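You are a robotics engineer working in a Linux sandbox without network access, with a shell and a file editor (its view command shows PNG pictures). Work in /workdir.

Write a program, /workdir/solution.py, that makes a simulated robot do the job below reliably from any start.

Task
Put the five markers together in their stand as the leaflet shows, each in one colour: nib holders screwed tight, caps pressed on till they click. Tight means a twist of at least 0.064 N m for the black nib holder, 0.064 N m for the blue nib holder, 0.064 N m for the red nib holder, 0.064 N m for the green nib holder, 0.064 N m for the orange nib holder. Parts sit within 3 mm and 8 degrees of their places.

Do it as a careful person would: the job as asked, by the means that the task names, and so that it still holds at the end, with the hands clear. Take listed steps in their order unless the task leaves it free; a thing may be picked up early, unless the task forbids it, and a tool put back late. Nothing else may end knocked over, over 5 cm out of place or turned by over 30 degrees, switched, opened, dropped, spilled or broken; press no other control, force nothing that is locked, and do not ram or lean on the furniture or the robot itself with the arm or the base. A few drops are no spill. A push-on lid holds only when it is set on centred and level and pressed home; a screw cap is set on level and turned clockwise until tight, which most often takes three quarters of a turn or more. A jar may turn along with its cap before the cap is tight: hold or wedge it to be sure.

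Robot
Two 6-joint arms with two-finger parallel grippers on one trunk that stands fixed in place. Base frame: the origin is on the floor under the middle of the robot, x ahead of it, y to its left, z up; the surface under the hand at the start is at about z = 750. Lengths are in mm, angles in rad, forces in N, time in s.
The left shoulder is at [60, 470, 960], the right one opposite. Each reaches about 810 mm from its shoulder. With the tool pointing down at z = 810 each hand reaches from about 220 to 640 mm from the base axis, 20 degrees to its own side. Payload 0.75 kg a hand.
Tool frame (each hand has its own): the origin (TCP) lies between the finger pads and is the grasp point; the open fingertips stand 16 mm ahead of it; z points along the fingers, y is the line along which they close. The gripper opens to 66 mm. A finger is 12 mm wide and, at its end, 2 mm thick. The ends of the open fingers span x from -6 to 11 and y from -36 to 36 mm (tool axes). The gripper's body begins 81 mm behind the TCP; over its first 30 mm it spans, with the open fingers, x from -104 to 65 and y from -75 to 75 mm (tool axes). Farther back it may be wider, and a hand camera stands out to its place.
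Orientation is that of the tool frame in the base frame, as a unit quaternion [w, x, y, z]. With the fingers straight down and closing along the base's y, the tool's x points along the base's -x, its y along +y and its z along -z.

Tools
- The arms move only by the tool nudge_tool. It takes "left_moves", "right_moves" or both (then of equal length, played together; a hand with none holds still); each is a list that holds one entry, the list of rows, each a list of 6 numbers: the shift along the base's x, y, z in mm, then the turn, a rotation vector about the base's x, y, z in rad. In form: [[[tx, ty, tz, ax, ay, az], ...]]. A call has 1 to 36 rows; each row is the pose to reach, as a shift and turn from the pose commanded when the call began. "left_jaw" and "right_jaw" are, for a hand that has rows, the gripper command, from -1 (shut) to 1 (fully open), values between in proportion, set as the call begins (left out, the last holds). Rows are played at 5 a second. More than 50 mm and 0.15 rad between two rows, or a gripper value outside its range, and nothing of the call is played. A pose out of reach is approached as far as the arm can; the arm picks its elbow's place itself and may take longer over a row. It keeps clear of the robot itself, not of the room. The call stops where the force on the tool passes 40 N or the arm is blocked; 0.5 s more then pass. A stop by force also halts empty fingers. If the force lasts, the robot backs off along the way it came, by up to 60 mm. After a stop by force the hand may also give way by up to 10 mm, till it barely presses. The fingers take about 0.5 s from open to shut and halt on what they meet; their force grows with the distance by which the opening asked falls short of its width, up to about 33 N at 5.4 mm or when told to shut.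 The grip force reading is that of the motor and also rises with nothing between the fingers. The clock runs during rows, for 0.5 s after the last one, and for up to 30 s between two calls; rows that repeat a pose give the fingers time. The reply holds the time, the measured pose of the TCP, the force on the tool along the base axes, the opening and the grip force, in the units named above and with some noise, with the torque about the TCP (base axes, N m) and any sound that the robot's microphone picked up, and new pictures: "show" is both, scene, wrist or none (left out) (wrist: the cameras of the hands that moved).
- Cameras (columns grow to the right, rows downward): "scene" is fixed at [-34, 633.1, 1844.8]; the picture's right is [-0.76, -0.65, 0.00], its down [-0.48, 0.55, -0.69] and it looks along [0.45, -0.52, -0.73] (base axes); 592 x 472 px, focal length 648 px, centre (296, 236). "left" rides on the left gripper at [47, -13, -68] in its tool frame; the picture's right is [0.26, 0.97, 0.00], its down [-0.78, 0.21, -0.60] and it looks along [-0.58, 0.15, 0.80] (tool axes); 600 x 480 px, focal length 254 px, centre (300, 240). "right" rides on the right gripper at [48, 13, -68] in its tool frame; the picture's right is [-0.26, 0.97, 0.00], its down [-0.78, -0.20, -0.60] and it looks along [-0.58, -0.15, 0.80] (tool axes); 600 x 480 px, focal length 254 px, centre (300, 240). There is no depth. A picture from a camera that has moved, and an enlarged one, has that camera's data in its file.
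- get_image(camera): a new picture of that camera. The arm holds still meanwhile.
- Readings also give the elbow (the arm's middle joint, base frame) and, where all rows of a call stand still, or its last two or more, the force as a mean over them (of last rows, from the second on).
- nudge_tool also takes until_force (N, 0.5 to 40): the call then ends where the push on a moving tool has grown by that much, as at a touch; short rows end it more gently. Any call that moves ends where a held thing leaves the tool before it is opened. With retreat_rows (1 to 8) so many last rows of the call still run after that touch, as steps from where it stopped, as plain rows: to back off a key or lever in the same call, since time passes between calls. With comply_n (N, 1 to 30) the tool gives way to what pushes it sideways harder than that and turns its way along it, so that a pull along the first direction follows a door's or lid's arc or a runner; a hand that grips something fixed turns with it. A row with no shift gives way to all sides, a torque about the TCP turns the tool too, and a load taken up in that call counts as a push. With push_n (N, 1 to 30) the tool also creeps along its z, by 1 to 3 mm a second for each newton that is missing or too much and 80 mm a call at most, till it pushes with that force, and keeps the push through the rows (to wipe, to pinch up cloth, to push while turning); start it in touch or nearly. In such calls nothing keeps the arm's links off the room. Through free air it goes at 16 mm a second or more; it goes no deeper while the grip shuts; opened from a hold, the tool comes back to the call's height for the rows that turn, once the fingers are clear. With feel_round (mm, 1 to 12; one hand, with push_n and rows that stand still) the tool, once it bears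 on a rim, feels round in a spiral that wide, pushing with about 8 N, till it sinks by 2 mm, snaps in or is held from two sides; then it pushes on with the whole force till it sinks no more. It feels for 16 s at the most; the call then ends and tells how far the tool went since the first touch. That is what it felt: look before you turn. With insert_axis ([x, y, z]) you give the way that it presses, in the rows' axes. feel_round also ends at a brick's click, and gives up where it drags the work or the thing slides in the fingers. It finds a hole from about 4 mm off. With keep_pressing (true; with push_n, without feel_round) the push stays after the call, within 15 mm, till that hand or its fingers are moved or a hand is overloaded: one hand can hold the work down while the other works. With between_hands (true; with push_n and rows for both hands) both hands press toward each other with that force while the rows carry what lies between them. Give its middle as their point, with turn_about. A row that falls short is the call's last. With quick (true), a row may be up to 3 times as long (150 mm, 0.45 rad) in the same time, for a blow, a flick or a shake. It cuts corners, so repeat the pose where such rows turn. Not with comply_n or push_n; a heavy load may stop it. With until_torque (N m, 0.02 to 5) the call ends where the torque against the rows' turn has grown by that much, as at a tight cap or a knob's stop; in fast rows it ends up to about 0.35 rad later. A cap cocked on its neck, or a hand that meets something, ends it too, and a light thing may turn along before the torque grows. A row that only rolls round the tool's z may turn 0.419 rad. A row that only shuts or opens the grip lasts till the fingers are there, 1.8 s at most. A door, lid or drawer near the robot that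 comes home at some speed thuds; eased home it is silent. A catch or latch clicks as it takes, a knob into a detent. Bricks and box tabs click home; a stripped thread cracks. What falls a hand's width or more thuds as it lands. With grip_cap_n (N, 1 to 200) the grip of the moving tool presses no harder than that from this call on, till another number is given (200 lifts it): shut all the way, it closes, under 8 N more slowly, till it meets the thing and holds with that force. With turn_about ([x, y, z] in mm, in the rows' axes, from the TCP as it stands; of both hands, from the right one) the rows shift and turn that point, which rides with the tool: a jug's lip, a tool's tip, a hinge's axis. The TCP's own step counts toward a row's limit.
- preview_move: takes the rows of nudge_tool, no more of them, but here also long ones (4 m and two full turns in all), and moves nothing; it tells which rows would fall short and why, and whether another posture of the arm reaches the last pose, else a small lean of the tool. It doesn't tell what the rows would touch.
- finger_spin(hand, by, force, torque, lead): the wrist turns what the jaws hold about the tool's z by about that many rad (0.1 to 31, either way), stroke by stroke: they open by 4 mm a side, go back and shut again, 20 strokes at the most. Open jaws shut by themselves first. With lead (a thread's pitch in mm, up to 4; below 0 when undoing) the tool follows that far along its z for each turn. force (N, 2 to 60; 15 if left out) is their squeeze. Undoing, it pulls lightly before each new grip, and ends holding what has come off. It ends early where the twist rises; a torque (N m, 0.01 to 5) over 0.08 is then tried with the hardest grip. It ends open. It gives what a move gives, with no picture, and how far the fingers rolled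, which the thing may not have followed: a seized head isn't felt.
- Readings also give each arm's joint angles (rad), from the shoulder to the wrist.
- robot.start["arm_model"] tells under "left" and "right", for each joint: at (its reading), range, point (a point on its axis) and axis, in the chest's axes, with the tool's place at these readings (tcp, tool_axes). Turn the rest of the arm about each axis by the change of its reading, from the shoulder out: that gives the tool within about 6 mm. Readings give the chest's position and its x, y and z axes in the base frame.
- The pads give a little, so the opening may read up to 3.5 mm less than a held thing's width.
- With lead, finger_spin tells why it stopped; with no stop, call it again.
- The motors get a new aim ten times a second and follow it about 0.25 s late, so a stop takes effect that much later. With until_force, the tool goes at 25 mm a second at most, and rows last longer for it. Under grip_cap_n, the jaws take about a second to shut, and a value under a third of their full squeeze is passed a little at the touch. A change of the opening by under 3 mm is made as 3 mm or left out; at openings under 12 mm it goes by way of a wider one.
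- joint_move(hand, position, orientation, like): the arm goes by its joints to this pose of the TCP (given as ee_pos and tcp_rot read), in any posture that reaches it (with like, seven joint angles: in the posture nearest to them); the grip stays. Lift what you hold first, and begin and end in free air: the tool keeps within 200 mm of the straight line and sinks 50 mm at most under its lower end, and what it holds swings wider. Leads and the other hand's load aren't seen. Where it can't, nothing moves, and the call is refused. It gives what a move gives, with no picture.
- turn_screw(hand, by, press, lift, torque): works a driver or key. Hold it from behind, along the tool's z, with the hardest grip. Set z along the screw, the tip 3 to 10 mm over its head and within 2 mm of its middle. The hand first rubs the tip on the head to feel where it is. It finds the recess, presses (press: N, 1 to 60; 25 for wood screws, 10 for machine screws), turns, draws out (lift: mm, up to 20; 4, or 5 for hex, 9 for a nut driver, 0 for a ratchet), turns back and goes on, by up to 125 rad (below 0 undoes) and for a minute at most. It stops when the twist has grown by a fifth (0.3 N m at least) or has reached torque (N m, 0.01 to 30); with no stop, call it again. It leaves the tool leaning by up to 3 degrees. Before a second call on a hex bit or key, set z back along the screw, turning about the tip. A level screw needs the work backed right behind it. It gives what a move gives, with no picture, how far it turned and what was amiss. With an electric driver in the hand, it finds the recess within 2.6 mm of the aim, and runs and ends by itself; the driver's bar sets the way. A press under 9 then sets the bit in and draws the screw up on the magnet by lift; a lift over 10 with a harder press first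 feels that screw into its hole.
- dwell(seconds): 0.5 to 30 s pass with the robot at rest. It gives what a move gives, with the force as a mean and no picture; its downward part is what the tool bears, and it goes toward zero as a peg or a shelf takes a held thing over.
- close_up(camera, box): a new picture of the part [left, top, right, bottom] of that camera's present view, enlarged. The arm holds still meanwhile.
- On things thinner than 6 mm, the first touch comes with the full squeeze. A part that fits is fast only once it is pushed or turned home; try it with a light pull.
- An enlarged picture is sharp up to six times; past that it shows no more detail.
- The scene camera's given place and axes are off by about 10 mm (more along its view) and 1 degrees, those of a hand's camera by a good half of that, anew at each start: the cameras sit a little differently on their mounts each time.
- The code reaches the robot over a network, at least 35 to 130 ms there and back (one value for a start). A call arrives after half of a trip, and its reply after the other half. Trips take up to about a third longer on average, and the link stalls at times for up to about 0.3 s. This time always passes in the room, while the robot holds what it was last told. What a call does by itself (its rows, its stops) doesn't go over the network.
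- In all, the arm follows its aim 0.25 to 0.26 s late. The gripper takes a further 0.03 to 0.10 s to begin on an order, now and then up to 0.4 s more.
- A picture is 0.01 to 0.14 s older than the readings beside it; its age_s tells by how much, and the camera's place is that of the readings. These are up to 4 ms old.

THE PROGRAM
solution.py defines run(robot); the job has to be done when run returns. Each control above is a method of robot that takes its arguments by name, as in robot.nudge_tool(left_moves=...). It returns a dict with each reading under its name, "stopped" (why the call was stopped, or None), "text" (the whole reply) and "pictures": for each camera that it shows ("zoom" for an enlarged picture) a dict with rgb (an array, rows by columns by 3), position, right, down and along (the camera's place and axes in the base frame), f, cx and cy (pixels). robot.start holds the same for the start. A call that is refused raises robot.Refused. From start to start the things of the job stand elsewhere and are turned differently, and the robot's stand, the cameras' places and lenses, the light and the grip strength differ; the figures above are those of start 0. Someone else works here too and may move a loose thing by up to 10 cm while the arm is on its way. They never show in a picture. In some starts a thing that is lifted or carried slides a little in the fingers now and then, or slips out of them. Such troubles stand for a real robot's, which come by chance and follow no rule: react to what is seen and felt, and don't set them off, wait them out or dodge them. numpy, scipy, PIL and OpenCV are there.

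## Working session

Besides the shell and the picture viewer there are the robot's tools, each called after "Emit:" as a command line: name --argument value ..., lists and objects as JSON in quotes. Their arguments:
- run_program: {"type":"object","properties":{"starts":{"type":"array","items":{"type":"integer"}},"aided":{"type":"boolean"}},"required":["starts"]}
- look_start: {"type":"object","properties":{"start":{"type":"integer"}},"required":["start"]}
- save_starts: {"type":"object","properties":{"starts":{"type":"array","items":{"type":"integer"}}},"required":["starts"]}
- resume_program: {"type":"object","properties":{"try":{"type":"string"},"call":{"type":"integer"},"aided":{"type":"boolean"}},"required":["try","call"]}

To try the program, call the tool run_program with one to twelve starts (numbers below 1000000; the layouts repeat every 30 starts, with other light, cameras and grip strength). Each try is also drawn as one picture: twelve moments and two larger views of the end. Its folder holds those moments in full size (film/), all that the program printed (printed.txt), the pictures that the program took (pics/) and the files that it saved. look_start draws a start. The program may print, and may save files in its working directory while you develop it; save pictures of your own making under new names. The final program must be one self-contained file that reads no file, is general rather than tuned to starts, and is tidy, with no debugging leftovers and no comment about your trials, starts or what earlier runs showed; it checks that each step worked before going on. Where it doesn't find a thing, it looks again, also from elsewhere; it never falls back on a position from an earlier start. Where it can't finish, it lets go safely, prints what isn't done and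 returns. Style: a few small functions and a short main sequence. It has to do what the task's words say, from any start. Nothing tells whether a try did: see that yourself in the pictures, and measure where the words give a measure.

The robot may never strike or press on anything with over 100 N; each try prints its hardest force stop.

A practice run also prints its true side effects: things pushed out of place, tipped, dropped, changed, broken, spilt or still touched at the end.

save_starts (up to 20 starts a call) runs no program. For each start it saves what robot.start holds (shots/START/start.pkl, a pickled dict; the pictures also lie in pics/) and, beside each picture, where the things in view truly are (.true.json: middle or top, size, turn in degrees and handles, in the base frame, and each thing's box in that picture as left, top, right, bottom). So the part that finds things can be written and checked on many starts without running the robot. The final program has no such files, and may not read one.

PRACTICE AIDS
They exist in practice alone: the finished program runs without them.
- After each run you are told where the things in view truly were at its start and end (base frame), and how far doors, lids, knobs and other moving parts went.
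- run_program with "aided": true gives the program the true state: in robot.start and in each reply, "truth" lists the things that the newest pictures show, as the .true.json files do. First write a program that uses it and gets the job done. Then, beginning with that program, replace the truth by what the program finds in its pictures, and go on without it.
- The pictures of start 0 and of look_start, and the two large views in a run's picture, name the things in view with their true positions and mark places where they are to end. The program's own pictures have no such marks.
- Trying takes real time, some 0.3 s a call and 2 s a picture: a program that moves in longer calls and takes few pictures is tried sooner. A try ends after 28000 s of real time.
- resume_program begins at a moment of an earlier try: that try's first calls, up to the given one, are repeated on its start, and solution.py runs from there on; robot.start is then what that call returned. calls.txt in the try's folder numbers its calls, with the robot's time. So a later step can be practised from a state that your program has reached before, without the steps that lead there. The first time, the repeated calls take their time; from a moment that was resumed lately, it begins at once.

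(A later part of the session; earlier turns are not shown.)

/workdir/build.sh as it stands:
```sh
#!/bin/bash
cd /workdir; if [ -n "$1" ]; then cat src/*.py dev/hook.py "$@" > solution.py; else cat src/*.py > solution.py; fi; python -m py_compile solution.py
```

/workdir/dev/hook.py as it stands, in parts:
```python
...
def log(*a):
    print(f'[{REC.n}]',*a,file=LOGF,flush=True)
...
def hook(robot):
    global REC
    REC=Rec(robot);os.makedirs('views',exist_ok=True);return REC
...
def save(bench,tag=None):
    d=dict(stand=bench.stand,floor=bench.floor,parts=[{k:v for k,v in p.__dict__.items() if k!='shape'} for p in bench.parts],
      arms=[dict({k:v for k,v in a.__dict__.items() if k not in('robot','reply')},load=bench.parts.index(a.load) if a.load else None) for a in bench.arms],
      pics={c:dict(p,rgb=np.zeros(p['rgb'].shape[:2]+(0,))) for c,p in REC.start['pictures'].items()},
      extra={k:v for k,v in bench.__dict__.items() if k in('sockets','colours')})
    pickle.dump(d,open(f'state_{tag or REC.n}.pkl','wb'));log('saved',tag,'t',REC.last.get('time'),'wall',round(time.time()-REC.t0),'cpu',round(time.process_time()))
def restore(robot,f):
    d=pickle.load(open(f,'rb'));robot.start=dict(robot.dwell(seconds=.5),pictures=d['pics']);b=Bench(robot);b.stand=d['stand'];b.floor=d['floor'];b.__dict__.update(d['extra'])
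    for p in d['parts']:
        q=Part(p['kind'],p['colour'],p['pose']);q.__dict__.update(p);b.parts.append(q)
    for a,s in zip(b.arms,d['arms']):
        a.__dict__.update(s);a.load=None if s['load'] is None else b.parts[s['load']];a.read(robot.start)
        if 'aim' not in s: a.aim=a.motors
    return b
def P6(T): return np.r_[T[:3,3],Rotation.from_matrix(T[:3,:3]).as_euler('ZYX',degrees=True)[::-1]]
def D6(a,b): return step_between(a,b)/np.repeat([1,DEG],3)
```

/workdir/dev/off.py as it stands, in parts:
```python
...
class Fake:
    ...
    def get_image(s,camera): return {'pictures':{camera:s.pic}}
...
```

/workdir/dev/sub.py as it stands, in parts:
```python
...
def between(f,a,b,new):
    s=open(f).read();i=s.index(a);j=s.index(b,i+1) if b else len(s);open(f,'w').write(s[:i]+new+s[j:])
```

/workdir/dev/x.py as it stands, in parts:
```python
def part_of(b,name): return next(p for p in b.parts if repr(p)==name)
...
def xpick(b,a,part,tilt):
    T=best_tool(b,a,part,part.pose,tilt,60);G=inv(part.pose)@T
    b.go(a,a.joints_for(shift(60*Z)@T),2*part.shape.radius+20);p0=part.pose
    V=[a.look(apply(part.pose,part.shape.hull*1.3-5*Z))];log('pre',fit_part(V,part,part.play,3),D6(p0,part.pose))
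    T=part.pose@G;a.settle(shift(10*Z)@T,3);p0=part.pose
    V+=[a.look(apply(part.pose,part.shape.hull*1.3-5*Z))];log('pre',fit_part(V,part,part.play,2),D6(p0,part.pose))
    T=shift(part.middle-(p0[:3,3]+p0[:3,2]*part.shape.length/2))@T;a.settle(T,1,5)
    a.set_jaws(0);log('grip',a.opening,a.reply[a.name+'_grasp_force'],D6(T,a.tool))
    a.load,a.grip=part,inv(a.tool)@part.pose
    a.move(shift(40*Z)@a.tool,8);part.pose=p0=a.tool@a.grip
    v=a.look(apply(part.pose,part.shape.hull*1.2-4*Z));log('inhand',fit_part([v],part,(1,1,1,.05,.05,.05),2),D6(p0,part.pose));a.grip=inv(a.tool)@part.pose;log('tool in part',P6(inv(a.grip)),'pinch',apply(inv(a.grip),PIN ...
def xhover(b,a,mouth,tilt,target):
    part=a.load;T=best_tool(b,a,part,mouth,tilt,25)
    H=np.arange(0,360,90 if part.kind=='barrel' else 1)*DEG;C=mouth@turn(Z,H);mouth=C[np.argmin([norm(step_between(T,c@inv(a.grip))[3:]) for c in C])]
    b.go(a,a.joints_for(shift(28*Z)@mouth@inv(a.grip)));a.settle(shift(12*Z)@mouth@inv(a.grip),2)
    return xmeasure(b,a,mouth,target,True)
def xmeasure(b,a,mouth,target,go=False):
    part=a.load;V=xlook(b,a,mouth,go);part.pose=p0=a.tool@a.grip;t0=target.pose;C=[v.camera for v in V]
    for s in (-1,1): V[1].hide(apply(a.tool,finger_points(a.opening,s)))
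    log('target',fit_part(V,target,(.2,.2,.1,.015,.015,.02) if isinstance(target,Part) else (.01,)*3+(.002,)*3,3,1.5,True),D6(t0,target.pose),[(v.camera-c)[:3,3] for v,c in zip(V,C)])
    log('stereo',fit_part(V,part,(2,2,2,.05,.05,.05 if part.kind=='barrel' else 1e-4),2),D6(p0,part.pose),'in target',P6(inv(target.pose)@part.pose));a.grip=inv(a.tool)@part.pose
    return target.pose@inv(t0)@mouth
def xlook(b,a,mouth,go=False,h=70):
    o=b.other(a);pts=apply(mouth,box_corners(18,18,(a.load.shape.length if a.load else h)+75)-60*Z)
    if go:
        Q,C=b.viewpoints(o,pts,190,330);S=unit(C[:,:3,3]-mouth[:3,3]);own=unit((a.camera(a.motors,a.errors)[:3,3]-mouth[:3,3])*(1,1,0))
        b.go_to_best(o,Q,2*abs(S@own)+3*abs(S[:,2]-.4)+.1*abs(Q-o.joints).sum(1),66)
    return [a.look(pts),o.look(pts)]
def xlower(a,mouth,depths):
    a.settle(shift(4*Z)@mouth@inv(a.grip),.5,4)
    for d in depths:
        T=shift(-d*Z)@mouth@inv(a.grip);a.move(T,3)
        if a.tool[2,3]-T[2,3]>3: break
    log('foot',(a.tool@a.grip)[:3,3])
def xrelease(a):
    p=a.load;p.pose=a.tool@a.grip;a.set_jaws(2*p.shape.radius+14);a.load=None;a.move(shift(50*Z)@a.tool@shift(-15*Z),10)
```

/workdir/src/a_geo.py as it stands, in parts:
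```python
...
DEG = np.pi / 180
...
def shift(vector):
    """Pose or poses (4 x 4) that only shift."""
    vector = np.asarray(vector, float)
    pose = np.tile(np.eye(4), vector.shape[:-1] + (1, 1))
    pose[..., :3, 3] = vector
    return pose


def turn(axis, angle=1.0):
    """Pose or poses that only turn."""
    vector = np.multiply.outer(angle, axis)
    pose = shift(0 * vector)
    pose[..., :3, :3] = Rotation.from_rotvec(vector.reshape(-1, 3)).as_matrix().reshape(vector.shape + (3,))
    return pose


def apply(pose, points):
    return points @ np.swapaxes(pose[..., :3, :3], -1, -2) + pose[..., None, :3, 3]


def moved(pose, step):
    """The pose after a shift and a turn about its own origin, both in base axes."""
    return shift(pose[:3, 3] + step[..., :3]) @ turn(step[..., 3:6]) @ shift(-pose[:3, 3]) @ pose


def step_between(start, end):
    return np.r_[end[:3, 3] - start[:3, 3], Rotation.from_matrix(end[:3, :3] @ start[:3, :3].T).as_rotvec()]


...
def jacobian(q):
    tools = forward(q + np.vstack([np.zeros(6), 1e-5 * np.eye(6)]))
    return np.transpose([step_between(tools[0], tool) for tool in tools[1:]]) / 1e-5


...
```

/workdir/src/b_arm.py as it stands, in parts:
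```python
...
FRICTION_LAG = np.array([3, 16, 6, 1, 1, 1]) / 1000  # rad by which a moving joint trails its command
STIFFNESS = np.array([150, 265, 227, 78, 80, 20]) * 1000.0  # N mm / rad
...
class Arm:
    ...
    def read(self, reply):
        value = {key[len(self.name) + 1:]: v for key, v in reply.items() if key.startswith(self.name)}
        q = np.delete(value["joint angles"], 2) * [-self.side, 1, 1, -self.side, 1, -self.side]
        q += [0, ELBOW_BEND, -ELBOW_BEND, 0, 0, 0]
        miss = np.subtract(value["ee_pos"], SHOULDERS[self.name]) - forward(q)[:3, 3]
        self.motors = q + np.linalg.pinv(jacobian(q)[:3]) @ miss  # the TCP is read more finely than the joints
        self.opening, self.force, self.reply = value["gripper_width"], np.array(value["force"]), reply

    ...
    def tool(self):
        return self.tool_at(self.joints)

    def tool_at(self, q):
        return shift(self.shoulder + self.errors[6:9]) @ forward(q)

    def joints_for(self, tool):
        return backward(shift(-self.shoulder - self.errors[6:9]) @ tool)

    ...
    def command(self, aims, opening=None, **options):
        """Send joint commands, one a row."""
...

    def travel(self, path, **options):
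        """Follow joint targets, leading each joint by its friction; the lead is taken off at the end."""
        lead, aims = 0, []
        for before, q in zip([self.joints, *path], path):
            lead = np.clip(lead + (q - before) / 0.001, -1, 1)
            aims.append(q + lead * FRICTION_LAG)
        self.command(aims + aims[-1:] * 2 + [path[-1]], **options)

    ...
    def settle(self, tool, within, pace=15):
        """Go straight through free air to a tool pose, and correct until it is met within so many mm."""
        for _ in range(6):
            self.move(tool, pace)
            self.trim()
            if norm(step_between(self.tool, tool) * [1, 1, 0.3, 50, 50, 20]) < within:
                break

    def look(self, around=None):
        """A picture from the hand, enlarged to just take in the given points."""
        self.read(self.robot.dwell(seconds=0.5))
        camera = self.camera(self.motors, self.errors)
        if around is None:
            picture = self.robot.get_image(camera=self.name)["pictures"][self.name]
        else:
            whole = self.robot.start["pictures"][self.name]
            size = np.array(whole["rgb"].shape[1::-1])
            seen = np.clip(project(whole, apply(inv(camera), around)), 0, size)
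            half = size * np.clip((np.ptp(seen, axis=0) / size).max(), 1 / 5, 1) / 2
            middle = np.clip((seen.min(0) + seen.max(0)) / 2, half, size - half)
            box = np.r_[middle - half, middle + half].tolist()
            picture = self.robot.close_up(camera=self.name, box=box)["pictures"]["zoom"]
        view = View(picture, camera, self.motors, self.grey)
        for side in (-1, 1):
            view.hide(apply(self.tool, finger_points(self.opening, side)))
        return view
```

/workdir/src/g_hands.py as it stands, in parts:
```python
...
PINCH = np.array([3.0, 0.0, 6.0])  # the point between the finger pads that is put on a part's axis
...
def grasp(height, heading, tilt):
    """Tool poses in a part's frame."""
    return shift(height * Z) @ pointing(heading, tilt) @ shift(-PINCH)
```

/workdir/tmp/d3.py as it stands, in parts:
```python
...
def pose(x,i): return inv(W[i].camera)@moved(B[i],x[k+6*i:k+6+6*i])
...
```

```bash
cd /workdir && cat > tmp/ed.py <<'E'
import sys;sys.path.insert(0,'dev');from sub import *
between('src/b_arm.py','    def travel(','    def look(','''    def travel(self, path, press=0, rest=True, **options):
        """Follow joint targets, pressing down with so many N. Each joint is led by its friction until it is to rest."""
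        way, aims = 0, []
        for before, q in zip([self.joints, *path], path):
            way = np.clip(way + (q - before) / 0.001, -1, 1)
            aims.append(q + way * FRICTION_LAG - (press * jacobian(q)[2] / STIFFNESS if press else 0))
        self.command(aims + [aims[-1], aims[-1] - way * FRICTION_LAG] * rest, **options)

    def move(self, tool, pace=25, **options):
        """Go straight to a tool pose, `pace` mm a row."""
        step = step_between(self.tool, tool)
        count = int(max(norm(step[:3]), 300 * abs(self.joints_for(tool) - self.joints).max()) / pace) + 1
        self.travel(self.joints_for(moved(self.tool, np.linspace(0, step, count + 1)[1:])), **options)

    def trim(self):
        """In free air: take the command to be where the arm has come to rest."""
        self.aim = self.motors

    def shove(self, vector):
        """Add a shift to the command, 3 mm a row."""
        steps = np.linspace(0, vector, int(norm(vector) / 3.5) + 2)[1:]
        self.command(self.joints_for(shift(steps) @ self.tool_at(self.aim + self.errors[:6])))

    def descend(self, tool, point):
        """Come straight down to a tool pose, steering a point of it by shifts alone, as small turns are followed coarsely.

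        Returns by how much the point misses sideways.
        """
        self.move(shift(15 * Z) @ tool, 12, rest=False)
        for _ in range(10):
            miss = (apply(tool, point) - apply(self.tool, point))[0]
            if miss[2] > -1:
                break
            self.shove(np.r_[0.6 * miss[:2], max(miss[2], -3)])
        return norm(miss[:2])

    def set_jaws(self, opening, squeeze=200):
        self.command([self.joints] * 3, opening, grip_cap_n=squeeze)

''')
sub('dev/x.py','a.settle(shift(10*Z)@T,3)','a.trim();a.move(shift(22*Z)@T,15)','a.settle(T,1,5)','a.trim();log("descend",a.descend(T,PINCH))',
';a.settle(shift(12*Z)@mouth@inv(a.grip),2)','')
between('dev/x.py','def xlower','def xrelease','''def xlower(a,mouth,depth,step=3):
    a.trim();log('descend',a.descend(shift(2*Z)@mouth@inv(a.grip),a.grip[:3,3]));z=a.tool[2,3]
    while 1:
        e=D6(mouth,a.tool@a.grip);log('  foot',e,'behind',a.tool[2,3]-z,a.force,a.reply.get('sound') or '')
        if a.tool[2,3]-z>4 or e[2]<-depth: break
        a.shove(np.r_[-.3*e[:2],-step]);z-=step
def tr(a,name):
    t=[t for t in a.robot.get_image(camera=a.name).get('truth',[]) if t['name']==name];log('TRUE',[{k:v for k,v in x.items() if k not in('box','boxes','size','name')} for x in t[:1]])
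''')
E
python tmp/ed.py
cat > dev/e12.py <<'E'
def run(robot):
    robot=hook(robot);b=restore(robot,'/workdir/runs/011_start5/state_nibhover.pkl');L,a=b.arms
    bar=part_of(b,'blue barrel');p=a.load
    m=bar.pose@shift(100*Z)@turn(Z,(-16+45)*DEG);a.move(shift(24*Z)@m@inv(a.grip),15);m=xmeasure(b,a,m,bar)
    xlower(a,m,25);xmeasure(b,a,m,bar);save(b,'nibon')
    log(str(robot.get_image(camera='left').get('truth'))[:1500])
E
./build.sh dev/x.py dev/e12.py; tail -1 runs/011_start5/calls.txt
```

```text
222 470.8 s close_up
```

Emit:
resume_program --try "011_start5" --call 222 --aided true

```text
start 5: the program ran to its end; ended at 504 s after 33 calls; force stops 0; side effects: mk blue nib is still touched; picture: runs/015_start5/film.png
truly, at the start (base frame, mm): black barrel middle [537.0, 406.0, 794.0], turned 40.0 degrees; black ink cartridge middle [562.0, 260.0, 800.0], turned -90.0 degrees; blue barrel middle [614.0, 340.0, 799.0], turned -90.0 degrees; blue ink cartridge middle [406.0, 260.0, 800.0], turned -90.0 degrees; red barrel middle [406.0, 340.0, 799.0], turned -90.0 degrees; red ink cartridge middle [614.0, 260.0, 800.0], turned -90.0 degrees; green barrel middle [458.0, 340.0, 799.0], turned -90.0 degrees; green ink cartridge middle [510.0, 260.0, 800.0], turned -90.0 degrees; orange barrel middle [682.0, 361.0, 794.0], turned 91.0 degrees; orange ink cartridge middle [458.0, 260.0, 800.0], turned -90.0 degrees; black nib holder middle [714.0, -380.0, 777.0], turned 180.0 degrees; black marker cap middle [614.0, -340.0, 777.0], turned -90.0 degrees; blue nib holder middle [630.0, -254.0, 785.0], turned -134.0 degrees; blue marker cap middle [403.0, -227.0, 777.0], turned -8.0 degrees; red nib holder middle [387.0, -155.0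, 777.0], turned 36.0 degrees; red marker cap middle [525.0, -416.0, 769.0], turned -126.0 degrees
truly, at the end (base frame, mm): black barrel middle [537.0, 406.0, 794.0], turned 40.0 degrees; black ink cartridge middle [561.0, 260.0, 800.0], turned -90.0 degrees; blue barrel middle [515.0, 59.0, 804.0], turned 0.0 degrees; red barrel middle [405.0, 340.0, 799.0], turned -90.0 degrees; red ink cartridge middle [613.0, 260.0, 800.0], turned -90.0 degrees; green barrel middle [457.0, 340.0, 799.0], turned -90.0 degrees; green ink cartridge middle [509.0, 260.0, 800.0], turned -90.0 degrees; orange barrel middle [682.0, 361.0, 794.0], turned 91.0 degrees; orange ink cartridge middle [457.0, 260.0, 800.0], turned -90.0 degrees; black nib holder middle [714.0, -380.0, 777.0], turned 180.0 degrees; black marker cap middle [614.0, -340.0, 777.0], turned -90.0 degrees; blue nib holder middle [515.0, 60.0, 874.0], turned -133.0 degrees; blue marker cap middle [403.0, -227.0, 777.0], turned -8.0 degrees; red nib holder middle [387.0, -155.0, 777.0], turned 36.0 degrees; red marker cap middle [525.0, -416.0, 769.0], turned -126.0 degrees; green marker cap middle [406.0, -340.0, 777.0], turned -90.0 degrees
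```

```bash
cd /workdir && ./lg 015; ./sv 015 2 450
```

```text
[3] mv [0.26 -2.2 -7.12 -0.14 1.74 -0.54] [-5 12 -4 7 12 15] [-11.6 -9.3 -2.9] 
[7] target 0.63 [0.01 -0.13 -0. -0.18 -0.01 -0.35] [array([0.42, -0.77, 0.62]), array([-0.48, 0.61, -0.02])]
[7] stereo 0.76 [-1.66 -4.87 -0.52 -3.33 2.98 -0. ] in target [-1.83 -7.25 116.64 -0.71 5.64 28.79]
[8] mv [0.67 1.86 0.09 0.08 -0.13 0.33] [0 9 -17 -2 7 0] [20.3 17.2 -4.1] 
[18] descend 0.30
[18] foot [0.88 0.3 9.78 1.28 -1.29 0.78] behind 0.0 [3.2 3.8 3.9] 
[19] foot [0.86 -0.03 8.44 1.34 -1.46 0.76] behind 1.65 [2.4 2.5 3.6] 
[20] foot [0.66 -0.16 5.48 1.33 -1.4 0.78] behind 1.70 [2.3 2.3 5.5] 
[21] foot [0.5 -0.42 2.63 1.29 -1.48 0.75] behind 1.85 [2.8 1.8 4.9] 
[22] foot [0.08 -0.58 -2.84 1.17 -1.11 0.71] behind -0.61 [0.3 -0.7 2.6] 
[23] foot [0.5 -0.61 -5.49 1.2 -1.14 0.67] behind -0.26 [-0.6 -1.1 3.5] 
[24] foot [0.78 -0.76 -7.52 1.23 -1.33 0.6 ] behind 0.70 [3.1 3. 3.3] 
[25] foot [0.99 -0.8 -10.46 1.21 -1.34 0.54] behind 0.76 [0.9 -0.1 4.4] 
[26] foot [-0.12 0.33 -13.37 1.49 -1.24 0.62] behind 0.85 [1.6 0.8 5.2] 
[27] foot [0.19 0.77 -13.41 1.71 -1.27 0.54] behind 3.82 [1.8 1.2 5.6] 
[28] foot [0.61 1.42 -13.44 1.97 -1.31 0.47] behind 6.79 [-1.7 -2.3 7. ] 
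[32] target 0.57 [0.03 -0.74 0.01 -1. -0.01 -0.12] [array([-0.05, -1.21, 0.08]), array([-1.46, -0.04, 0.27])]
[32] stereo 0.70 [-0.52 -0.67 -0.43 -2.26 0.72 -0. ] in target [0.03 0.03 86.02 0.41 -0.83 29.51]
[32] saved nibon t None wall 40 cpu 1
[33] [{'name': 'black barrel', 'centre': [537.0, 406.0, 794.0], 'size': [22.0, 22.0, 88.0], 'yaw': 40.0, 'tilt': 0, 'foot_top_z': [750.0, 838.0]}, {'name': 'black ink cartridge', 'centre': [561.0, 260.0, 800.0], 'size': [12.0, 12.0, 90.0], 'yaw': -90.0, 'tilt': 0, 'foot_top_z': [755.0, 845.0]}, {'name': 'blue barrel', 'centre': [515.0, 59.0, 804.0], 'size': [22.0, 22.0, 88.0], 'yaw': 0.0, 'tilt': 1, 'foot_top_z': [760.0, 848.0]}, {'name': 'blue ink cartridge', 'centre': [516.0, 59.0, 815.0], 'size': [12.0, 12.0, 90.0], 'yaw': -148.0, 'tilt': 1, 'foot_top_z': [770.0, 860.0]}, {'name': 'red barrel', 'centre': [405.0, 340.0, 799.0], 'size': [22.0, 22.0, 88.0], 'yaw': -90.0, 'tilt': 0, 'foot_top_z': [755.0, 843.0]}, {'name': 'red ink cartridge', 'centre': [613.0, 260.0, 800.0], 'size': [12.0, 12.0, 90.0], 'yaw': -90.0, 'tilt': 0, 'foot_top_z': [755.0, 845.0]}, {'name': 'green barrel', 'centre': [457.0, 340.0, 799.0], 'size': [22.0, 22.0, 88.0], 'yaw': -90.0, 'tilt': 0, 'foot_top_z': [755.0, 843.0]}, {'name': 'green ink cartridge', 'centre': [509.0, 260.0, 800.0], 'size': [12.0, 12.0, 90.0], 'yaw': -90.0, 'tilt': 0, 'foot_top_z': [755.0, 845.0]}, {'name': 'orange barrel', 'centre': [682.0, 361.0, 794.0], 'size': [22.0, 22.0, 88.0], 'yaw': 91.0, 'tilt': 0, 'foot_top_z': [750.0, 838.0]}, {'name': 'orange ink cartridge', 'centre': [457.0, 260.0, 800.0], 'size': [12.0, 12.0, 90.0], 'yaw': -90.0, 'tilt': 0, 'foot_top_z': [755.0, 845.0]}, {'name': 'black nib holder', 'centre': [714.0, -380.0
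```

View /workdir/tmp/m.png

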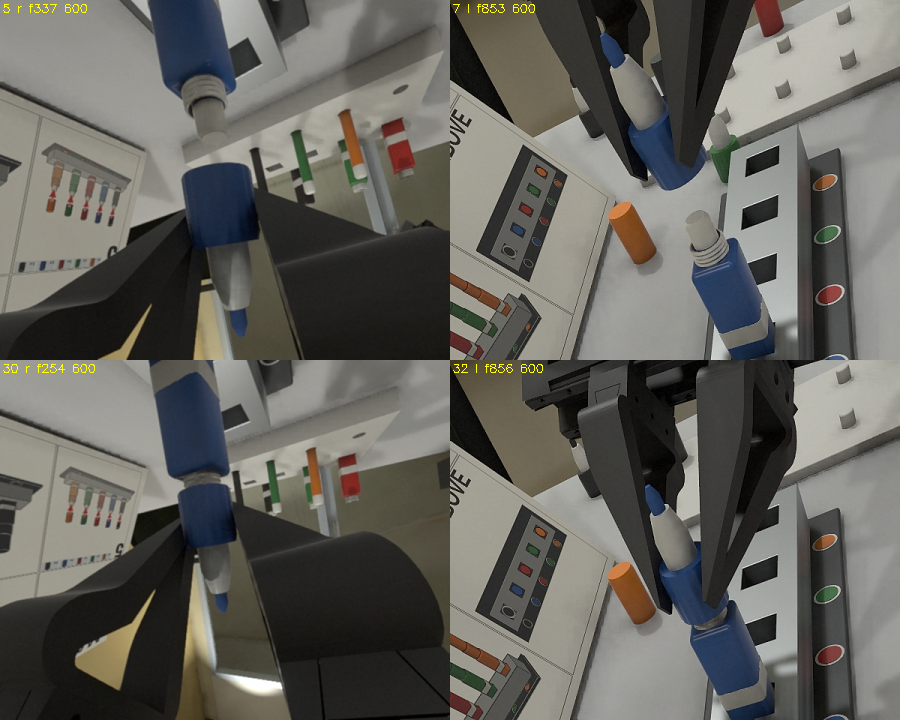

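```bash
cd /workdir && cat > dev/e13.py <<'E'
def run(robot):
    robot=hook(robot);b=restore(robot,'/workdir/runs/015_start5/state_nibon.pkl');L,a=b.arms
    bar=part_of(b,'blue barrel');p=a.load
    h=apply(a.tool,PINCH)[0,2];log('pinch',apply(a.tool,PINCH),P6(a.tool))
    def truth():
        T=robot.get_image(camera='right')['truth'];return [(t['centre'],t['yaw'],t['tilt']) for t in T if t['name'] in('blue nib holder','blue barrel')]
    def show(t):
        r=robot.dwell(seconds=.5);s=a.reply.get('sound') or [l for l in a.reply['text'].split('\n') if not l.startswith(('left','right','chest','time'))];a.read(r)
        m=np.array(r['right_moment'])+np.cross(a.tool[:3,3]-(0,58,0),a.force)/1000
        log(t,apply(a.tool,PINCH)[0],a.opening,r['right_grasp_force'],f"Mz {m[2]:.2f} roll {a.tool[:3,2]@r['right_moment']:.2f}",s or '')
    c=shift((0,58,0));T=c@turn(Z,np.linspace(0,-55,10)[1:]*DEG)@inv(c)@a.tool
    a.travel(a.joints_for(T),press=4);show('first');log(truth())
    for k,N in enumerate((7,7,7,7,7,7,7,7,7,7,7,7,12,12)):
        H=np.linspace(80,20,9)*DEG;T=shift((0,58,94))@grasp(15,H,50*DEG)
        a.set_jaws(36);a.travel(a.joints_for(T[::-1]));show('back');a.trim();a.set_jaws(0,N)
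        a.travel(a.joints_for(T[1:]),press=3);show(f'turn {N}');log(truth())
    a.set_jaws(36);xlook(b,a,shift((0,58,100)));save(b,'screwed')
E
./build.sh dev/x.py dev/e13.py; tail -1 runs/015_start5/calls.txt
```

```text
255 503.8 s get_image
```

Emit:
resume_program --try "015_start5" --call 255 --aided true

```text
start 5: the program ran to its end; ended at 692 s after 107 calls; force stops 0; side effects: none; picture: runs/016_start5/film.png
truly, at the start (base frame, mm): black barrel middle [537.0, 406.0, 794.0], turned 40.0 degrees; black ink cartridge middle [562.0, 260.0, 800.0], turned -90.0 degrees; blue barrel middle [614.0, 340.0, 799.0], turned -90.0 degrees; blue ink cartridge middle [406.0, 260.0, 800.0], turned -90.0 degrees; red barrel middle [406.0, 340.0, 799.0], turned -90.0 degrees; red ink cartridge middle [614.0, 260.0, 800.0], turned -90.0 degrees; green barrel middle [458.0, 340.0, 799.0], turned -90.0 degrees; green ink cartridge middle [510.0, 260.0, 800.0], turned -90.0 degrees; orange barrel middle [682.0, 361.0, 794.0], turned 91.0 degrees; orange ink cartridge middle [458.0, 260.0, 800.0], turned -90.0 degrees; black nib holder middle [714.0, -380.0, 777.0], turned 180.0 degrees; black marker cap middle [614.0, -340.0, 777.0], turned -90.0 degrees; blue nib holder middle [630.0, -254.0, 785.0], turned -134.0 degrees; blue marker cap middle [403.0, -227.0, 777.0], turned -8.0 degrees; red nib holder middle [387.0, -155.0, 777.0], turned 36.0 degrees; red marker cap middle [525.0, -416.0, 769.0], turned -126.0 degrees
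truly, at the end (base frame, mm): black barrel middle [537.0, 406.0, 794.0], turned 40.0 degrees; black ink cartridge middle [561.0, 260.0, 800.0], turned -90.0 degrees; blue barrel middle [515.0, 58.0, 804.0], turned 0.0 degrees; red barrel middle [405.0, 340.0, 799.0], turned -90.0 degrees; red ink cartridge middle [613.0, 260.0, 800.0], turned -90.0 degrees; green barrel middle [457.0, 340.0, 799.0], turned -90.0 degrees; green ink cartridge middle [509.0, 260.0, 800.0], turned -90.0 degrees; orange barrel middle [682.0, 361.0, 794.0], turned 91.0 degrees; orange ink cartridge middle [457.0, 260.0, 800.0], turned -90.0 degrees; black nib holder middle [714.0, -380.0, 777.0], turned 180.0 degrees; black marker cap middle [614.0, -340.0, 777.0], turned -90.0 degrees; blue nib holder middle [515.0, 58.0, 869.0], turned 114.0 degrees; blue marker cap middle [403.0, -227.0, 777.0], turned -8.0 degrees; red nib holder middle [387.0, -155.0, 777.0], turned 36.0 degrees; red marker cap middle [525.0, -416.0, 769.0], turned -126.0 degrees; green nib holder middle [553.0, -188.0, 777.0], turned -140.0 degrees
```

```bash
cd /workdir && ./lg 016; ./sv 016 2 450
```

```text
[1] pinch [[1.57 63.32 114.81]] [0.4 60.32 120.7 -173.48 54.84 -99.13]
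[3] first [3.05 59.55 114.83] 21.4 33.5 Mz 0.21 roll -0.03 
[4] [([515.0, 59.0, 804.0], 0.0, 1), ([517.0, 60.0, 876.0], -168.0, 4)]
[7] back [0.57 57.01 110.45] 36.4 0.1 Mz -0.26 roll 0.06 
[10] turn 7 [-1.91 58.87 111.06] 21.1 6.6 Mz 0.28 roll 0.02 
[11] [([514.0, 58.0, 804.0], -1.0, 1), ([513.0, 59.0, 873.0], 133.0, 2)]
[14] back [-0.05 57.42 109.06] 36.1 0.2 Mz -0.25 roll 0.07 
[17] turn 7 [-0.61 58.84 108.85] 22.4 7.5 Mz 0.21 roll -0.03 
[18] [([515.0, 58.0, 804.0], -1.0, 1), ([514.0, 59.0, 873.0], 76.0, 1)]
[21] back [0.06 59.25 112.2 ] 36.4 0.0 Mz 0.22 roll -0.10 
[24] turn 7 [0.03 58.34 111.19] 22.2 9.0 Mz 0.27 roll -0.04 
[25] [([514.0, 58.0, 804.0], -1.0, 1), ([513.0, 58.0, 873.0], 17.0, 1)]
[28] back [-0.43 57.69 106.15] 36.2 0.1 Mz -0.03 roll 0.02 
[31] turn 7 [-1.92 59.15 106.94] 21.2 8.2 Mz 0.24 roll 0.05 
[32] [([514.0, 58.0, 804.0], -1.0, 2), ([512.0, 60.0, 873.0], -43.0, 2)]
[35] back [0.58 58.11 108.47] 36.2 0.0 Mz 0.15 roll -0.03 
[38] turn 7 [-2.81 58.05 107.12] 21.1 6.1 Mz 0.33 roll -0.04 
[39] [([514.0, 58.0, 804.0], 0.0, 2), ([511.0, 58.0, 873.0], -92.0, 2)]
[42] back [-0.45 58.03 109.68] 36.1 0.0 Mz -0.06 roll -0.03 
[45] turn 7 [0.1 57.56 109.26] 21.9 5.2 Mz -0.07 roll 0.07 
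[46] [([515.0, 58.0, 804.0], -1.0, 1), ([514.0, 58.0, 872.0], -147.0, 1)]
[49] back [-0.86 58.76 111.98] 35.9 0.1 Mz -0.17 roll -0.05 
[52] turn 7 [0.48 58.09 109.76] 22.3 7.8 Mz 0.27 roll -0.02 
[53] [([515.0, 58.0, 804.0], -1.0, 1), ([514.0, 58.0, 871.0], 156.0, 1)]
[56] back [0.87 57.17 104.93] 36.3 0.0 Mz 0.12 roll -0.09 
[59] turn 7 [-3.55 58.66 105.38] 21.8 8.8 Mz 0.28 roll 0.14 
[60] [([514.0, 58.0, 805.0], 0.0, 2), ([511.0, 59.0, 872.0], 96.0, 3)]
[63] back [-0.3 58.72 111.3 ] 35.8 0.0 Mz 0.24 roll -0.09 
[66] turn 7 [-1.4 57.56 108.77] 21.2 4.7 Mz 0.28 roll -0.07 
[67] [([514.0, 58.0, 804.0], -1.0, 2), ([512.0, 57.0, 871.0], 44.0, 2)]
[70] back [0.55 57.2 106.93] 36.2 0.1 Mz -0.19 roll 0.00 
[73] turn 7 [-2.13 57.86 107.02] 22.2 6.9 Mz 0.29 roll -0.06 
[74] [([514.0, 58.0, 804.0], 0.0, 2), ([511.0, 58.0, 871.0], -14.0, 2)]
[77] back [-0.23 58.43 110.49] 36.2 0.1 Mz 0.27 roll -0.08 
[80] turn 7 [-0.21 58.57 110.2 ] 22.4 7.3 Mz 0.26 roll -0.05 
[81] [([515.0, 58.0, 804.0], -2.0, 1), ([514.0, 58.0, 870.0], -73.0, 1)]
[84] back [-0.97 57.93 107.43] 36.4 0.0 Mz -0.04 roll -0.06 
[87] turn 7 [-1.63 58.99 108.55] 21.1 8.2 Mz 0.28 roll 0.09 
[88] [([514.0, 58.0, 804.0], -1.0, 2), ([513.0, 59.0, 870.0], -134.0, 2)]
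[91] back [0.56 58.03 110.51] 36.1 0.0 Mz -0.23 roll 0.03 
[94] turn 12 [0.06 58.31 111.38] 20.9 10.3 Mz 0.26 roll 0.08 
[95] [([514.0, 58.0, 804.0], -1.0, 2), ([512.0, 58.0, 870.0], 173.0, 2)]
[98] back [-0.01 57.59 107.31] 35.9 0.0 Mz 0.12 roll -0.03 
[101] turn 12 [-2.78 58.13 107.72] 22.6 10.0 Mz 0.35 roll -0.02 
[102] [([514.0, 58.0, 804.0], 0.0, 2), ([511.0, 58.0, 870.0], 114.0, 2)]
[107] saved screwed t None wall 218 cpu 2
```

View /workdir/tmp/m.png

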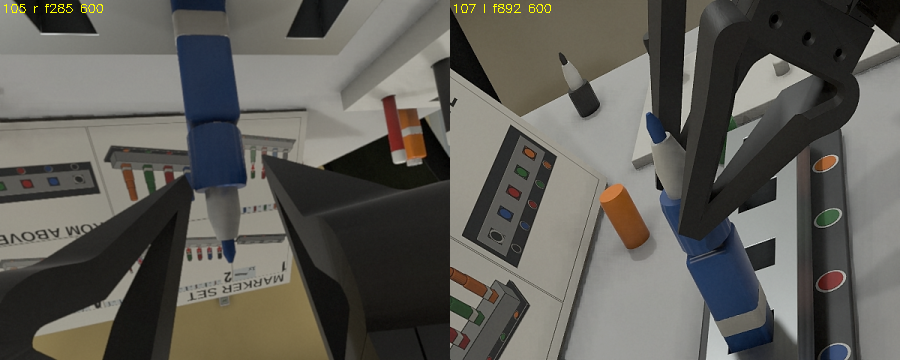

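```bash
cd /workdir && python - <<'E'
import sys;sys.path.insert(0,'dev');from sub import *
sub('dev/e13.py','015_start5/state_nibon','016_start5/state_screwed',"    a.travel(a.joints_for(T),press=4);show('first');log(truth())\n",'','(7,7,7,7,7,7,7,7,7,7,7,7,12,12)','(7,7,7,7,7,7,7,4,7,10,10,15,15,22,22,200,200)','(0,58,94)','(0,58,91)',"show('back');","")
E
./build.sh dev/x.py dev/e13.py; tail -1 runs/016_start5/calls.txt
```

```text
362 692.2 s close_up
```

Emit:
resume_program --try "016_start5" --call 362 --aided true

```text
start 5: the program ran to its end; ended at 893 s after 108 calls; force stops 0; side effects: none; picture: runs/017_start5/film.png
truly, at the start (base frame, mm): black barrel middle [537.0, 406.0, 794.0], turned 40.0 degrees; black ink cartridge middle [562.0, 260.0, 800.0], turned -90.0 degrees; blue barrel middle [614.0, 340.0, 799.0], turned -90.0 degrees; blue ink cartridge middle [406.0, 260.0, 800.0], turned -90.0 degrees; red barrel middle [406.0, 340.0, 799.0], turned -90.0 degrees; red ink cartridge middle [614.0, 260.0, 800.0], turned -90.0 degrees; green barrel middle [458.0, 340.0, 799.0], turned -90.0 degrees; green ink cartridge middle [510.0, 260.0, 800.0], turned -90.0 degrees; orange barrel middle [682.0, 361.0, 794.0], turned 91.0 degrees; orange ink cartridge middle [458.0, 260.0, 800.0], turned -90.0 degrees; black nib holder middle [714.0, -380.0, 777.0], turned 180.0 degrees; black marker cap middle [614.0, -340.0, 777.0], turned -90.0 degrees; blue nib holder middle [630.0, -254.0, 785.0], turned -134.0 degrees; blue marker cap middle [403.0, -227.0, 777.0], turned -8.0 degrees; red nib holder middle [387.0, -155.0, 777.0], turned 36.0 degrees; red marker cap middle [525.0, -416.0, 769.0], turned -126.0 degrees
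truly, at the end (base frame, mm): black barrel middle [537.0, 406.0, 794.0], turned 40.0 degrees; black ink cartridge middle [561.0, 260.0, 800.0], turned -90.0 degrees; blue barrel middle [515.0, 58.0, 804.0], turned 0.0 degrees; red barrel middle [405.0, 340.0, 799.0], turned -90.0 degrees; red ink cartridge middle [613.0, 260.0, 800.0], turned -90.0 degrees; green barrel middle [457.0, 340.0, 799.0], turned -90.0 degrees; green ink cartridge middle [509.0, 260.0, 800.0], turned -90.0 degrees; orange barrel middle [682.0, 361.0, 794.0], turned 91.0 degrees; orange ink cartridge middle [457.0, 260.0, 800.0], turned -90.0 degrees; black nib holder middle [714.0, -380.0, 777.0], turned 180.0 degrees; black marker cap middle [614.0, -340.0, 777.0], turned -90.0 degrees; blue nib holder middle [515.0, 58.0, 868.0], turned -169.0 degrees; blue marker cap middle [403.0, -227.0, 777.0], turned -8.0 degrees; red nib holder middle [387.0, -155.0, 777.0], turned 36.0 degrees; red marker cap middle [525.0, -416.0, 769.0], turned -126.0 degrees; green nib holder middle [553.0, -188.0, 777.0], turned -140.0 degrees
```

```bash
cd /workdir && ./lg 017 | paste - - | sed 's/\.0,/,/g'
```

```text
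[1] pinch [[-2.12 58.36 115.61]] [-4.73 57.82 121.76 -174.84 49.65 -156.66]	[6] turn 7 [-0.54 57.76 103.48] 21.4 6.1 Mz 0.16 roll 0.01 
[7] [([514, 58, 804.0], -1, 1), ([513, 57, 869.0], 48, 1)]	[12] turn 7 [-1.82 58.53 104.21] 21.2 7.0 Mz 0.30 roll -0.04 
[13] [([514, 58, 804.0], 0, 2), ([511, 58, 869.0], -5, 2)]	[18] turn 7 [-0.33 57.77 106.21] 22.6 4.6 Mz 0.11 roll 0.04 
[19] [([514, 58, 804.0], -1, 1), ([513, 58, 868.0], -63, 1)]	[24] turn 7 [-1.72 58.44 105.41] 22.6 6.5 Mz 0.32 roll -0.04 
[25] [([514, 58, 804.0], -1, 1), ([513, 59, 868.0], -122, 1)]	[30] turn 7 [0.28 57.35 106.61] 21.9 7.8 Mz 0.23 roll 0.03 
[31] [([514, 57, 804.0], -1, 2), ([512, 56, 868.0], -162, 2)]	[36] turn 7 [-1.22 57.41 102.57] 21.8 5.7 Mz 0.36 roll -0.07 
[37] [([514, 57, 805.0], -1, 3), ([511, 56, 868.0], -170, 3)]	[42] turn 7 [2.35 56.71 106.54] 19.7 5.9 Mz 0.23 roll 0.01 
[43] [([513, 56, 805.0], 0, 5), ([509, 53, 868.0], -169, 5)]	[48] turn 4 [0.13 56.77 101.36] 21.4 3.8 Mz 0.17 roll 0.02 
[49] [([514, 57, 805.0], 0, 3), ([511, 54, 868.0], -169, 3)]	[54] turn 7 [2.07 56.58 105.76] 19.9 6.4 Mz 0.20 roll -0.03 
[55] [([513, 56, 805.0], 0, 5), ([509, 53, 868.0], -169, 5)]	[60] turn 10 [1.37 56.56 103.53] 20.2 9.2 Mz 0.25 roll 0.04 
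[61] [([513, 57, 805.0], 0, 5), ([509, 54, 868.0], -169, 5)]	[66] turn 10 [3.32 56.84 107.17] 19.2 8.8 Mz 0.24 roll 0.00 
[67] [([513, 56, 805.0], 0, 5), ([508, 53, 868.0], -169, 5)]	[72] turn 15 [-1.22 57.51 102.49] 21.3 16.3 Mz 0.45 roll -0.13 
[73] [([514, 57, 804.0], -2, 2), ([511, 56, 868.0], -171, 2)]	[78] turn 15 [3.51 56.86 107.97] 19.0 13.1 Mz 0.15 roll 0.03 
[79] [([513, 56, 805.0], 0, 5), ([508, 53, 868.0], -169, 5)]	[84] turn 22 [3.16 56.5 108.26] 18.7 18.6 Mz 0.33 roll 0.09 
[85] [([512, 56, 805.0], 0, 6), ([507, 52, 868.0], -169, 6)]	[90] turn 22 [3.31 56.95 107.36] 18.9 19.8 Mz -0.09 roll 0.04 
[91] [([513, 56, 805.0], 0, 5), ([508, 53, 868.0], -169, 5)]	[96] turn 200 [2.8 57.25 107.18] 18.5 33.0 Mz 0.53 roll -0.07 
[97] [([512, 56, 805.0], -1, 5), ([507, 53, 868.0], -170, 5)]	[102] turn 200 [2.3 57.05 107.56] 18.5 33.1 Mz 0.60 roll -0.01 
[103] [([512, 56, 805.0], -1, 6), ([507, 53, 868.0], -170, 6)]	[108] saved screwed t None wall 232 cpu 2
```

```bash
cd /workdir && python - <<'E'
import sys;sys.path.insert(0,'dev');from sub import *
sub('src/b_arm.py','        self.move(shift(15 * Z) @ tool, 12, rest=False)\n','        self.travel(self.joints_for(shift(np.outer((21, 18, 15), Z)) @ tool), rest=False)\n')
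E
cat > dev/e14.py <<'E'
def extra(r): return [l for l in r['text'].split('\n') if not l.startswith(('left','right','chest','time'))]
def run(robot):
    robot=hook(robot);b=restore(robot,'/workdir/runs/017_start5/state_screwed.pkl');L,a=b.arms
    bar=part_of(b,'blue barrel');p=a.load
    for N,tq,n in ((0,.05,9),(0,.1,9),(0,.1,20),(0,.2,9),(15,.05,9),(15,.1,9),(15,.1,20),(15,.2,9)):
        H=np.linspace(80,20,n)*DEG;T=shift((0,58,91))@grasp(15,H,50*DEG)
        a.set_jaws(36);a.move(T[0]);a.trim();a.move(T[0]);a.trim()
        if N: a.set_jaws(0,N)
        a.travel(a.joints_for(T[1:]),press=2,until_torque=tq);r=a.reply
        log(N,tq,n,'turned',D6(T[0],a.tool)[5].round(),a.opening,f"roll {a.tool[:3,2]@r['right_moment']:.2f}",extra(r))
    xrelease(a);p.pose=shift((0,58,90.5));a.trim()
    c=part_of(b,'blue cap');xpick(b,a,c,40)
    m=xhover(b,a,bar.pose@shift(135*Z),40,bar);save(b,'caphover')
    xlower(a,m,40);xlook(b,a,m);save(b,'capon')
    T=a.tool
    for F in (5,10,15,20,25,30):
        a.travel([a.joints_for(shift((a.tool[2,3]-T[2,3]-1)*Z)@T)]*2,press=F,rest=False);log(F,D6(T,a.tool),a.force,extra(a.reply),[k for k in a.reply if not k.startswith(('left','right','chest'))])
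    xrelease(a);xlook(b,a,m,h=20);save(b,'capped')
E
./build.sh dev/x.py dev/e14.py; tail -1 runs/017_start5/calls.txt
```

```text
470 892.6 s close_up
```

Emit:
resume_program --try "017_start5" --call 470

```text
start 5: the program ran to its end; ended at 1050 s after 87 calls; force stops 0; side effects: none; picture: runs/018_start5/film.png
truly, at the start (base frame, mm): black barrel middle [537.0, 406.0, 794.0], turned 40.0 degrees; black ink cartridge middle [562.0, 260.0, 800.0], turned -90.0 degrees; blue barrel middle [614.0, 340.0, 799.0], turned -90.0 degrees; blue ink cartridge middle [406.0, 260.0, 800.0], turned -90.0 degrees; red barrel middle [406.0, 340.0, 799.0], turned -90.0 degrees; red ink cartridge middle [614.0, 260.0, 800.0], turned -90.0 degrees; green barrel middle [458.0, 340.0, 799.0], turned -90.0 degrees; green ink cartridge middle [510.0, 260.0, 800.0], turned -90.0 degrees; orange barrel middle [682.0, 361.0, 794.0], turned 91.0 degrees; orange ink cartridge middle [458.0, 260.0, 800.0], turned -90.0 degrees; black nib holder middle [714.0, -380.0, 777.0], turned 180.0 degrees; black marker cap middle [614.0, -340.0, 777.0], turned -90.0 degrees; blue nib holder middle [630.0, -254.0, 785.0], turned -134.0 degrees; blue marker cap middle [403.0, -227.0, 777.0], turned -8.0 degrees; red nib holder middle [387.0, -155.0, 777.0], turned 36.0 degrees; red marker cap middle [525.0, -416.0, 769.0], turned -126.0 degrees
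truly, at the end (base frame, mm): black barrel middle [537.0, 406.0, 794.0], turned 40.0 degrees; black ink cartridge middle [561.0, 260.0, 800.0], turned -90.0 degrees; blue barrel middle [515.0, 58.0, 804.0], turned 0.0 degrees; red barrel middle [405.0, 340.0, 799.0], turned -90.0 degrees; red ink cartridge middle [613.0, 260.0, 800.0], turned -90.0 degrees; green barrel middle [457.0, 340.0, 799.0], turned -90.0 degrees; green ink cartridge middle [509.0, 260.0, 800.0], turned -90.0 degrees; orange barrel middle [682.0, 361.0, 794.0], turned 91.0 degrees; orange ink cartridge middle [457.0, 260.0, 800.0], turned -90.0 degrees; black nib holder middle [714.0, -380.0, 777.0], turned 180.0 degrees; blue nib holder middle [515.0, 58.0, 868.0], turned -169.0 degrees; blue marker cap middle [515.0, 58.0, 884.0], turned -106.0 degrees; red nib holder middle [387.0, -155.0, 777.0], turned 36.0 degrees; red marker cap middle [525.0, -416.0, 769.0], turned -126.0 degrees; green nib holder middle [553.0, -188.0, 777.0], turned -140.0 degrees; green marker cap middle [406.0, -340.0, 777.0], turned -90.0 degrees
```

```bash
cd /workdir && ./lg 018; ./sv 018 3 400
```

```text
[3] mv [-1.72 1.41 1.21 0.14 -0.04 0.42] [2 0 -1 4 3 -5] [-13.1 -10.9 -0.6] 
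[4] mv [-1.22 0.9 -0.89 -0.01 -0.08 0.3 ] [1 1 0 2 0 -5] [1.8 2.5 -0.5] 
[5] 0 0.05 9 turned -61.0 35.5 roll 0.11 []
[7] mv [2.56 -2.02 -0.72 -0.23 -0. -0.55] [-2 0 0 -8 -3 10] [-10.9 -10.1 -1.7] 
[8] mv [-1.54 2.22 2.54 0.25 0.03 0.26] [2 0 -5 2 4 1] [4.8 2.9 0.4] 
[9] 0 0.1 9 turned -60.0 35.5 roll 0.05 []
[11] mv [0.19 -1.22 -2.58 -0.24 0.05 -0.23] [0 0 7 -1 -5 0] [-9.5 -8. -1.6] 
[12] mv [0.08 -0.42 -0.18 0.02 0.04 -0.05] [0 -1 3 2 -1 -1] [6.9 4.8 -0.5] 
[13] 0 0.1 20 turned -60.0 35.5 roll 0.08 []
[15] mv [-0.26 1.75 5.78 0.25 0.06 0.3 ] [0 0 -16 -4 14 10] [-11.4 -9.4 1.7] 
[16] mv [0.2 0.01 -1.3 0.25 -0.4 -0.05] [0 -2 11 12 -13 -17] [-0.7 0.1 -0.2] 
[17] 0 0.2 9 turned -60.0 35.5 roll -0.08 []
[19] mv [0.27 -1.87 -1.46 -0.41 0.38 -0.3 ] [-1 -1 3 -9 2 12] [-8.9 -8. -1.2] 
[20] mv [-1.01 0.1 -2.93 -0.07 0.19 0.26] [0 4 0 4 2 -5] [-10.6 -9.1 -1.3] 
[22] STOPPED nudge_tool stopped in row 3 (right hand): the torque grew by the amount asked; the commanded pose is now the measured one
[22] 15 0.05 9 turned -16.0 21.8 roll -0.12 ['stopped in row 3 (right hand): the torque grew by the amount asked; the commanded pose is now the measured one']
[24] mv [0.39 -0.63 -3.95 0.14 1.08 -0.38] [-3 10 -7 7 6 10] [-12. -9.1 -1.3] 
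[25] mv [0.78 -0.63 -3.63 -0.01 0.18 0.21] [-2 9 -7 5 5 -6] [6.2 3.5 -2.5] 
[27] STOPPED nudge_tool stopped in row 3 (right hand): the torque grew by the amount asked; the commanded pose is now the measured one
[27] 15 0.1 9 turned -16.0 21.8 roll -0.15 ['stopped in row 3 (right hand): the torque grew by the amount asked; the commanded pose is now the measured one']
[29] mv [-0.01 -0.12 -2.98 0.29 1.03 0.04] [-3 12 -12 11 13 3] [6.4 4.6 -0.6] 
[30] mv [0.57 -0.1 -2.77 -0.16 0.04 0.01] [0 7 -6 -2 1 1] [4.4 2.9 -3.3] 
[32] STOPPED nudge_tool stopped in row 5 (right hand): the torque grew by the amount asked; the commanded pose is now the measured one
[32] 15 0.1 20 turned -10.0 21.4 roll -0.16 ['stopped in row 5 (right hand): the torque grew by the amount asked; the commanded pose is now the measured one']
[34] mv [1.18 0.15 -3.84 0.29 0.68 -0.26] [-2 13 -11 9 3 3] [-1.7 -1.5 -1. ] 
[35] mv [0.58 -0.72 -6. -0.3 0.18 -0.12] [0 10 -3 -1 -2 0] [17.2 13.6 -4.1] 
[37] 15 0.2 9 turned -59.0 21.4 roll 0.04 []
[39] mv [1.89 2.05 2.82 -2.3 -0.78 -0.05] [6 34 -74 -1 57 -47] [1.1 0.9 -3.2] 
[39] heading 145.0 room 0.35 clear 20.85
[42] pre 0.94 [-1.1 0.51 -0.02 0.24 -0.19 0.5 ]
[43] mv [-0.24 0.43 0.06 -0.13 -0.11 -0.11] [1 -2 2 0 -3 3] [0.4 0.3 -1.9] 
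[45] pre 0.95 [0.03 -0.01 0.22 0.28 0.18 0.2 ]
[51] descend 0.11
[52] grip 18.5 32.9 [0.3 0.48 -0.35 0.29 0.23 0.25]
[53] mv [0.75 0.98 0.48 0.29 -0.12 0.02] [0 0 -2 3 0 -2] [-4.9 -1.3 -1.2] 
[55] inhand 1.0 [-0.12 0.65 0.48 0.31 -0.17 0.01]
[55] tool in part [1.74 -0.87 30.8 179.51 40.07 -35.26] pinch [[0.43 -0.01 24.28]]
[55] heading 50.0 room 0.15 clear 2.17
[61] target 0.18 [0.12 0.16 -0.01 0.22 -0.15 0.64] [array([0.07, 0.56, 0.42]), array([0.45, 0.06, 1.42])]
[61] stereo 0.65 [0.07 0.49 0.42 0.09 -0.24 -0. ] in target [1.42 1.57 152.16 -0.43 -2.94 -95.25]
[61] saved caphover t None wall 102 cpu 2
[68] descend 1.04
[68] foot [0.18 -1.03 2.51 0.13 -0.16 -0.28] behind 0.0 [18.9 20.2 1.5] 
[69] foot [-0.79 -0.29 -0.48 0.15 -0.23 -0.25] behind 0.00 [15.6 15.9 0.8] 
[70] foot [-0.31 0.19 -0.34 0.34 -0.4 -0.26] behind 3.13 [16.5 17.2 1.2] 
[71] foot [0.26 0.67 -0.21 0.52 -0.56 -0.27] behind 6.25 [13. 14.4 2.5] 
[75] saved capon t None wall 115 cpu 2
[76] 5 [-3.6 -4.05 -15.46 -1.18 0.9 0.02] [7.8 9.2 2.6] [] ['stopped', 'text', 'time', 'pictures']
[77] 10 [-3.09 -4.74 -27.72 -0.87 0.67 -0.2 ] [2.5 4.6 9.1] [] ['stopped', 'text', 'time', 'pictures']
[78] 15 [-1.34 -2.9 -28.5 0.03 -0.06 -0.25] [7. 7.3 19.8] ['heard: snap'] ['stopped', 'text', 'time', 'heard', 'pictures']
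[79] 20 [-1.16 -3. -28.58 0.17 -0.2 -0.38] [5.8 6.3 24.6] [] ['stopped', 'text', 'time', 'pictures']
[80] 25 [-1.55 -3.38 -28.7 0.04 -0.09 -0.38] [-1.5 -0.2 27.4] [] ['stopped', 'text', 'time', 'pictures']
[81] 30 [-2.03 -4.16 -29.13 -0.25 0.07 -0.3 ] [3.8 4.5 34.1] [] ['stopped', 'text', 'time', 'pictures']
[83] mv [0.72 -1.12 -1.91 0. -0.17 -0.27] [0 -2 12 -5 -11 5] [13.6 16.4 1.9] 
[87] saved capped t None wall 130 cpu 2
```

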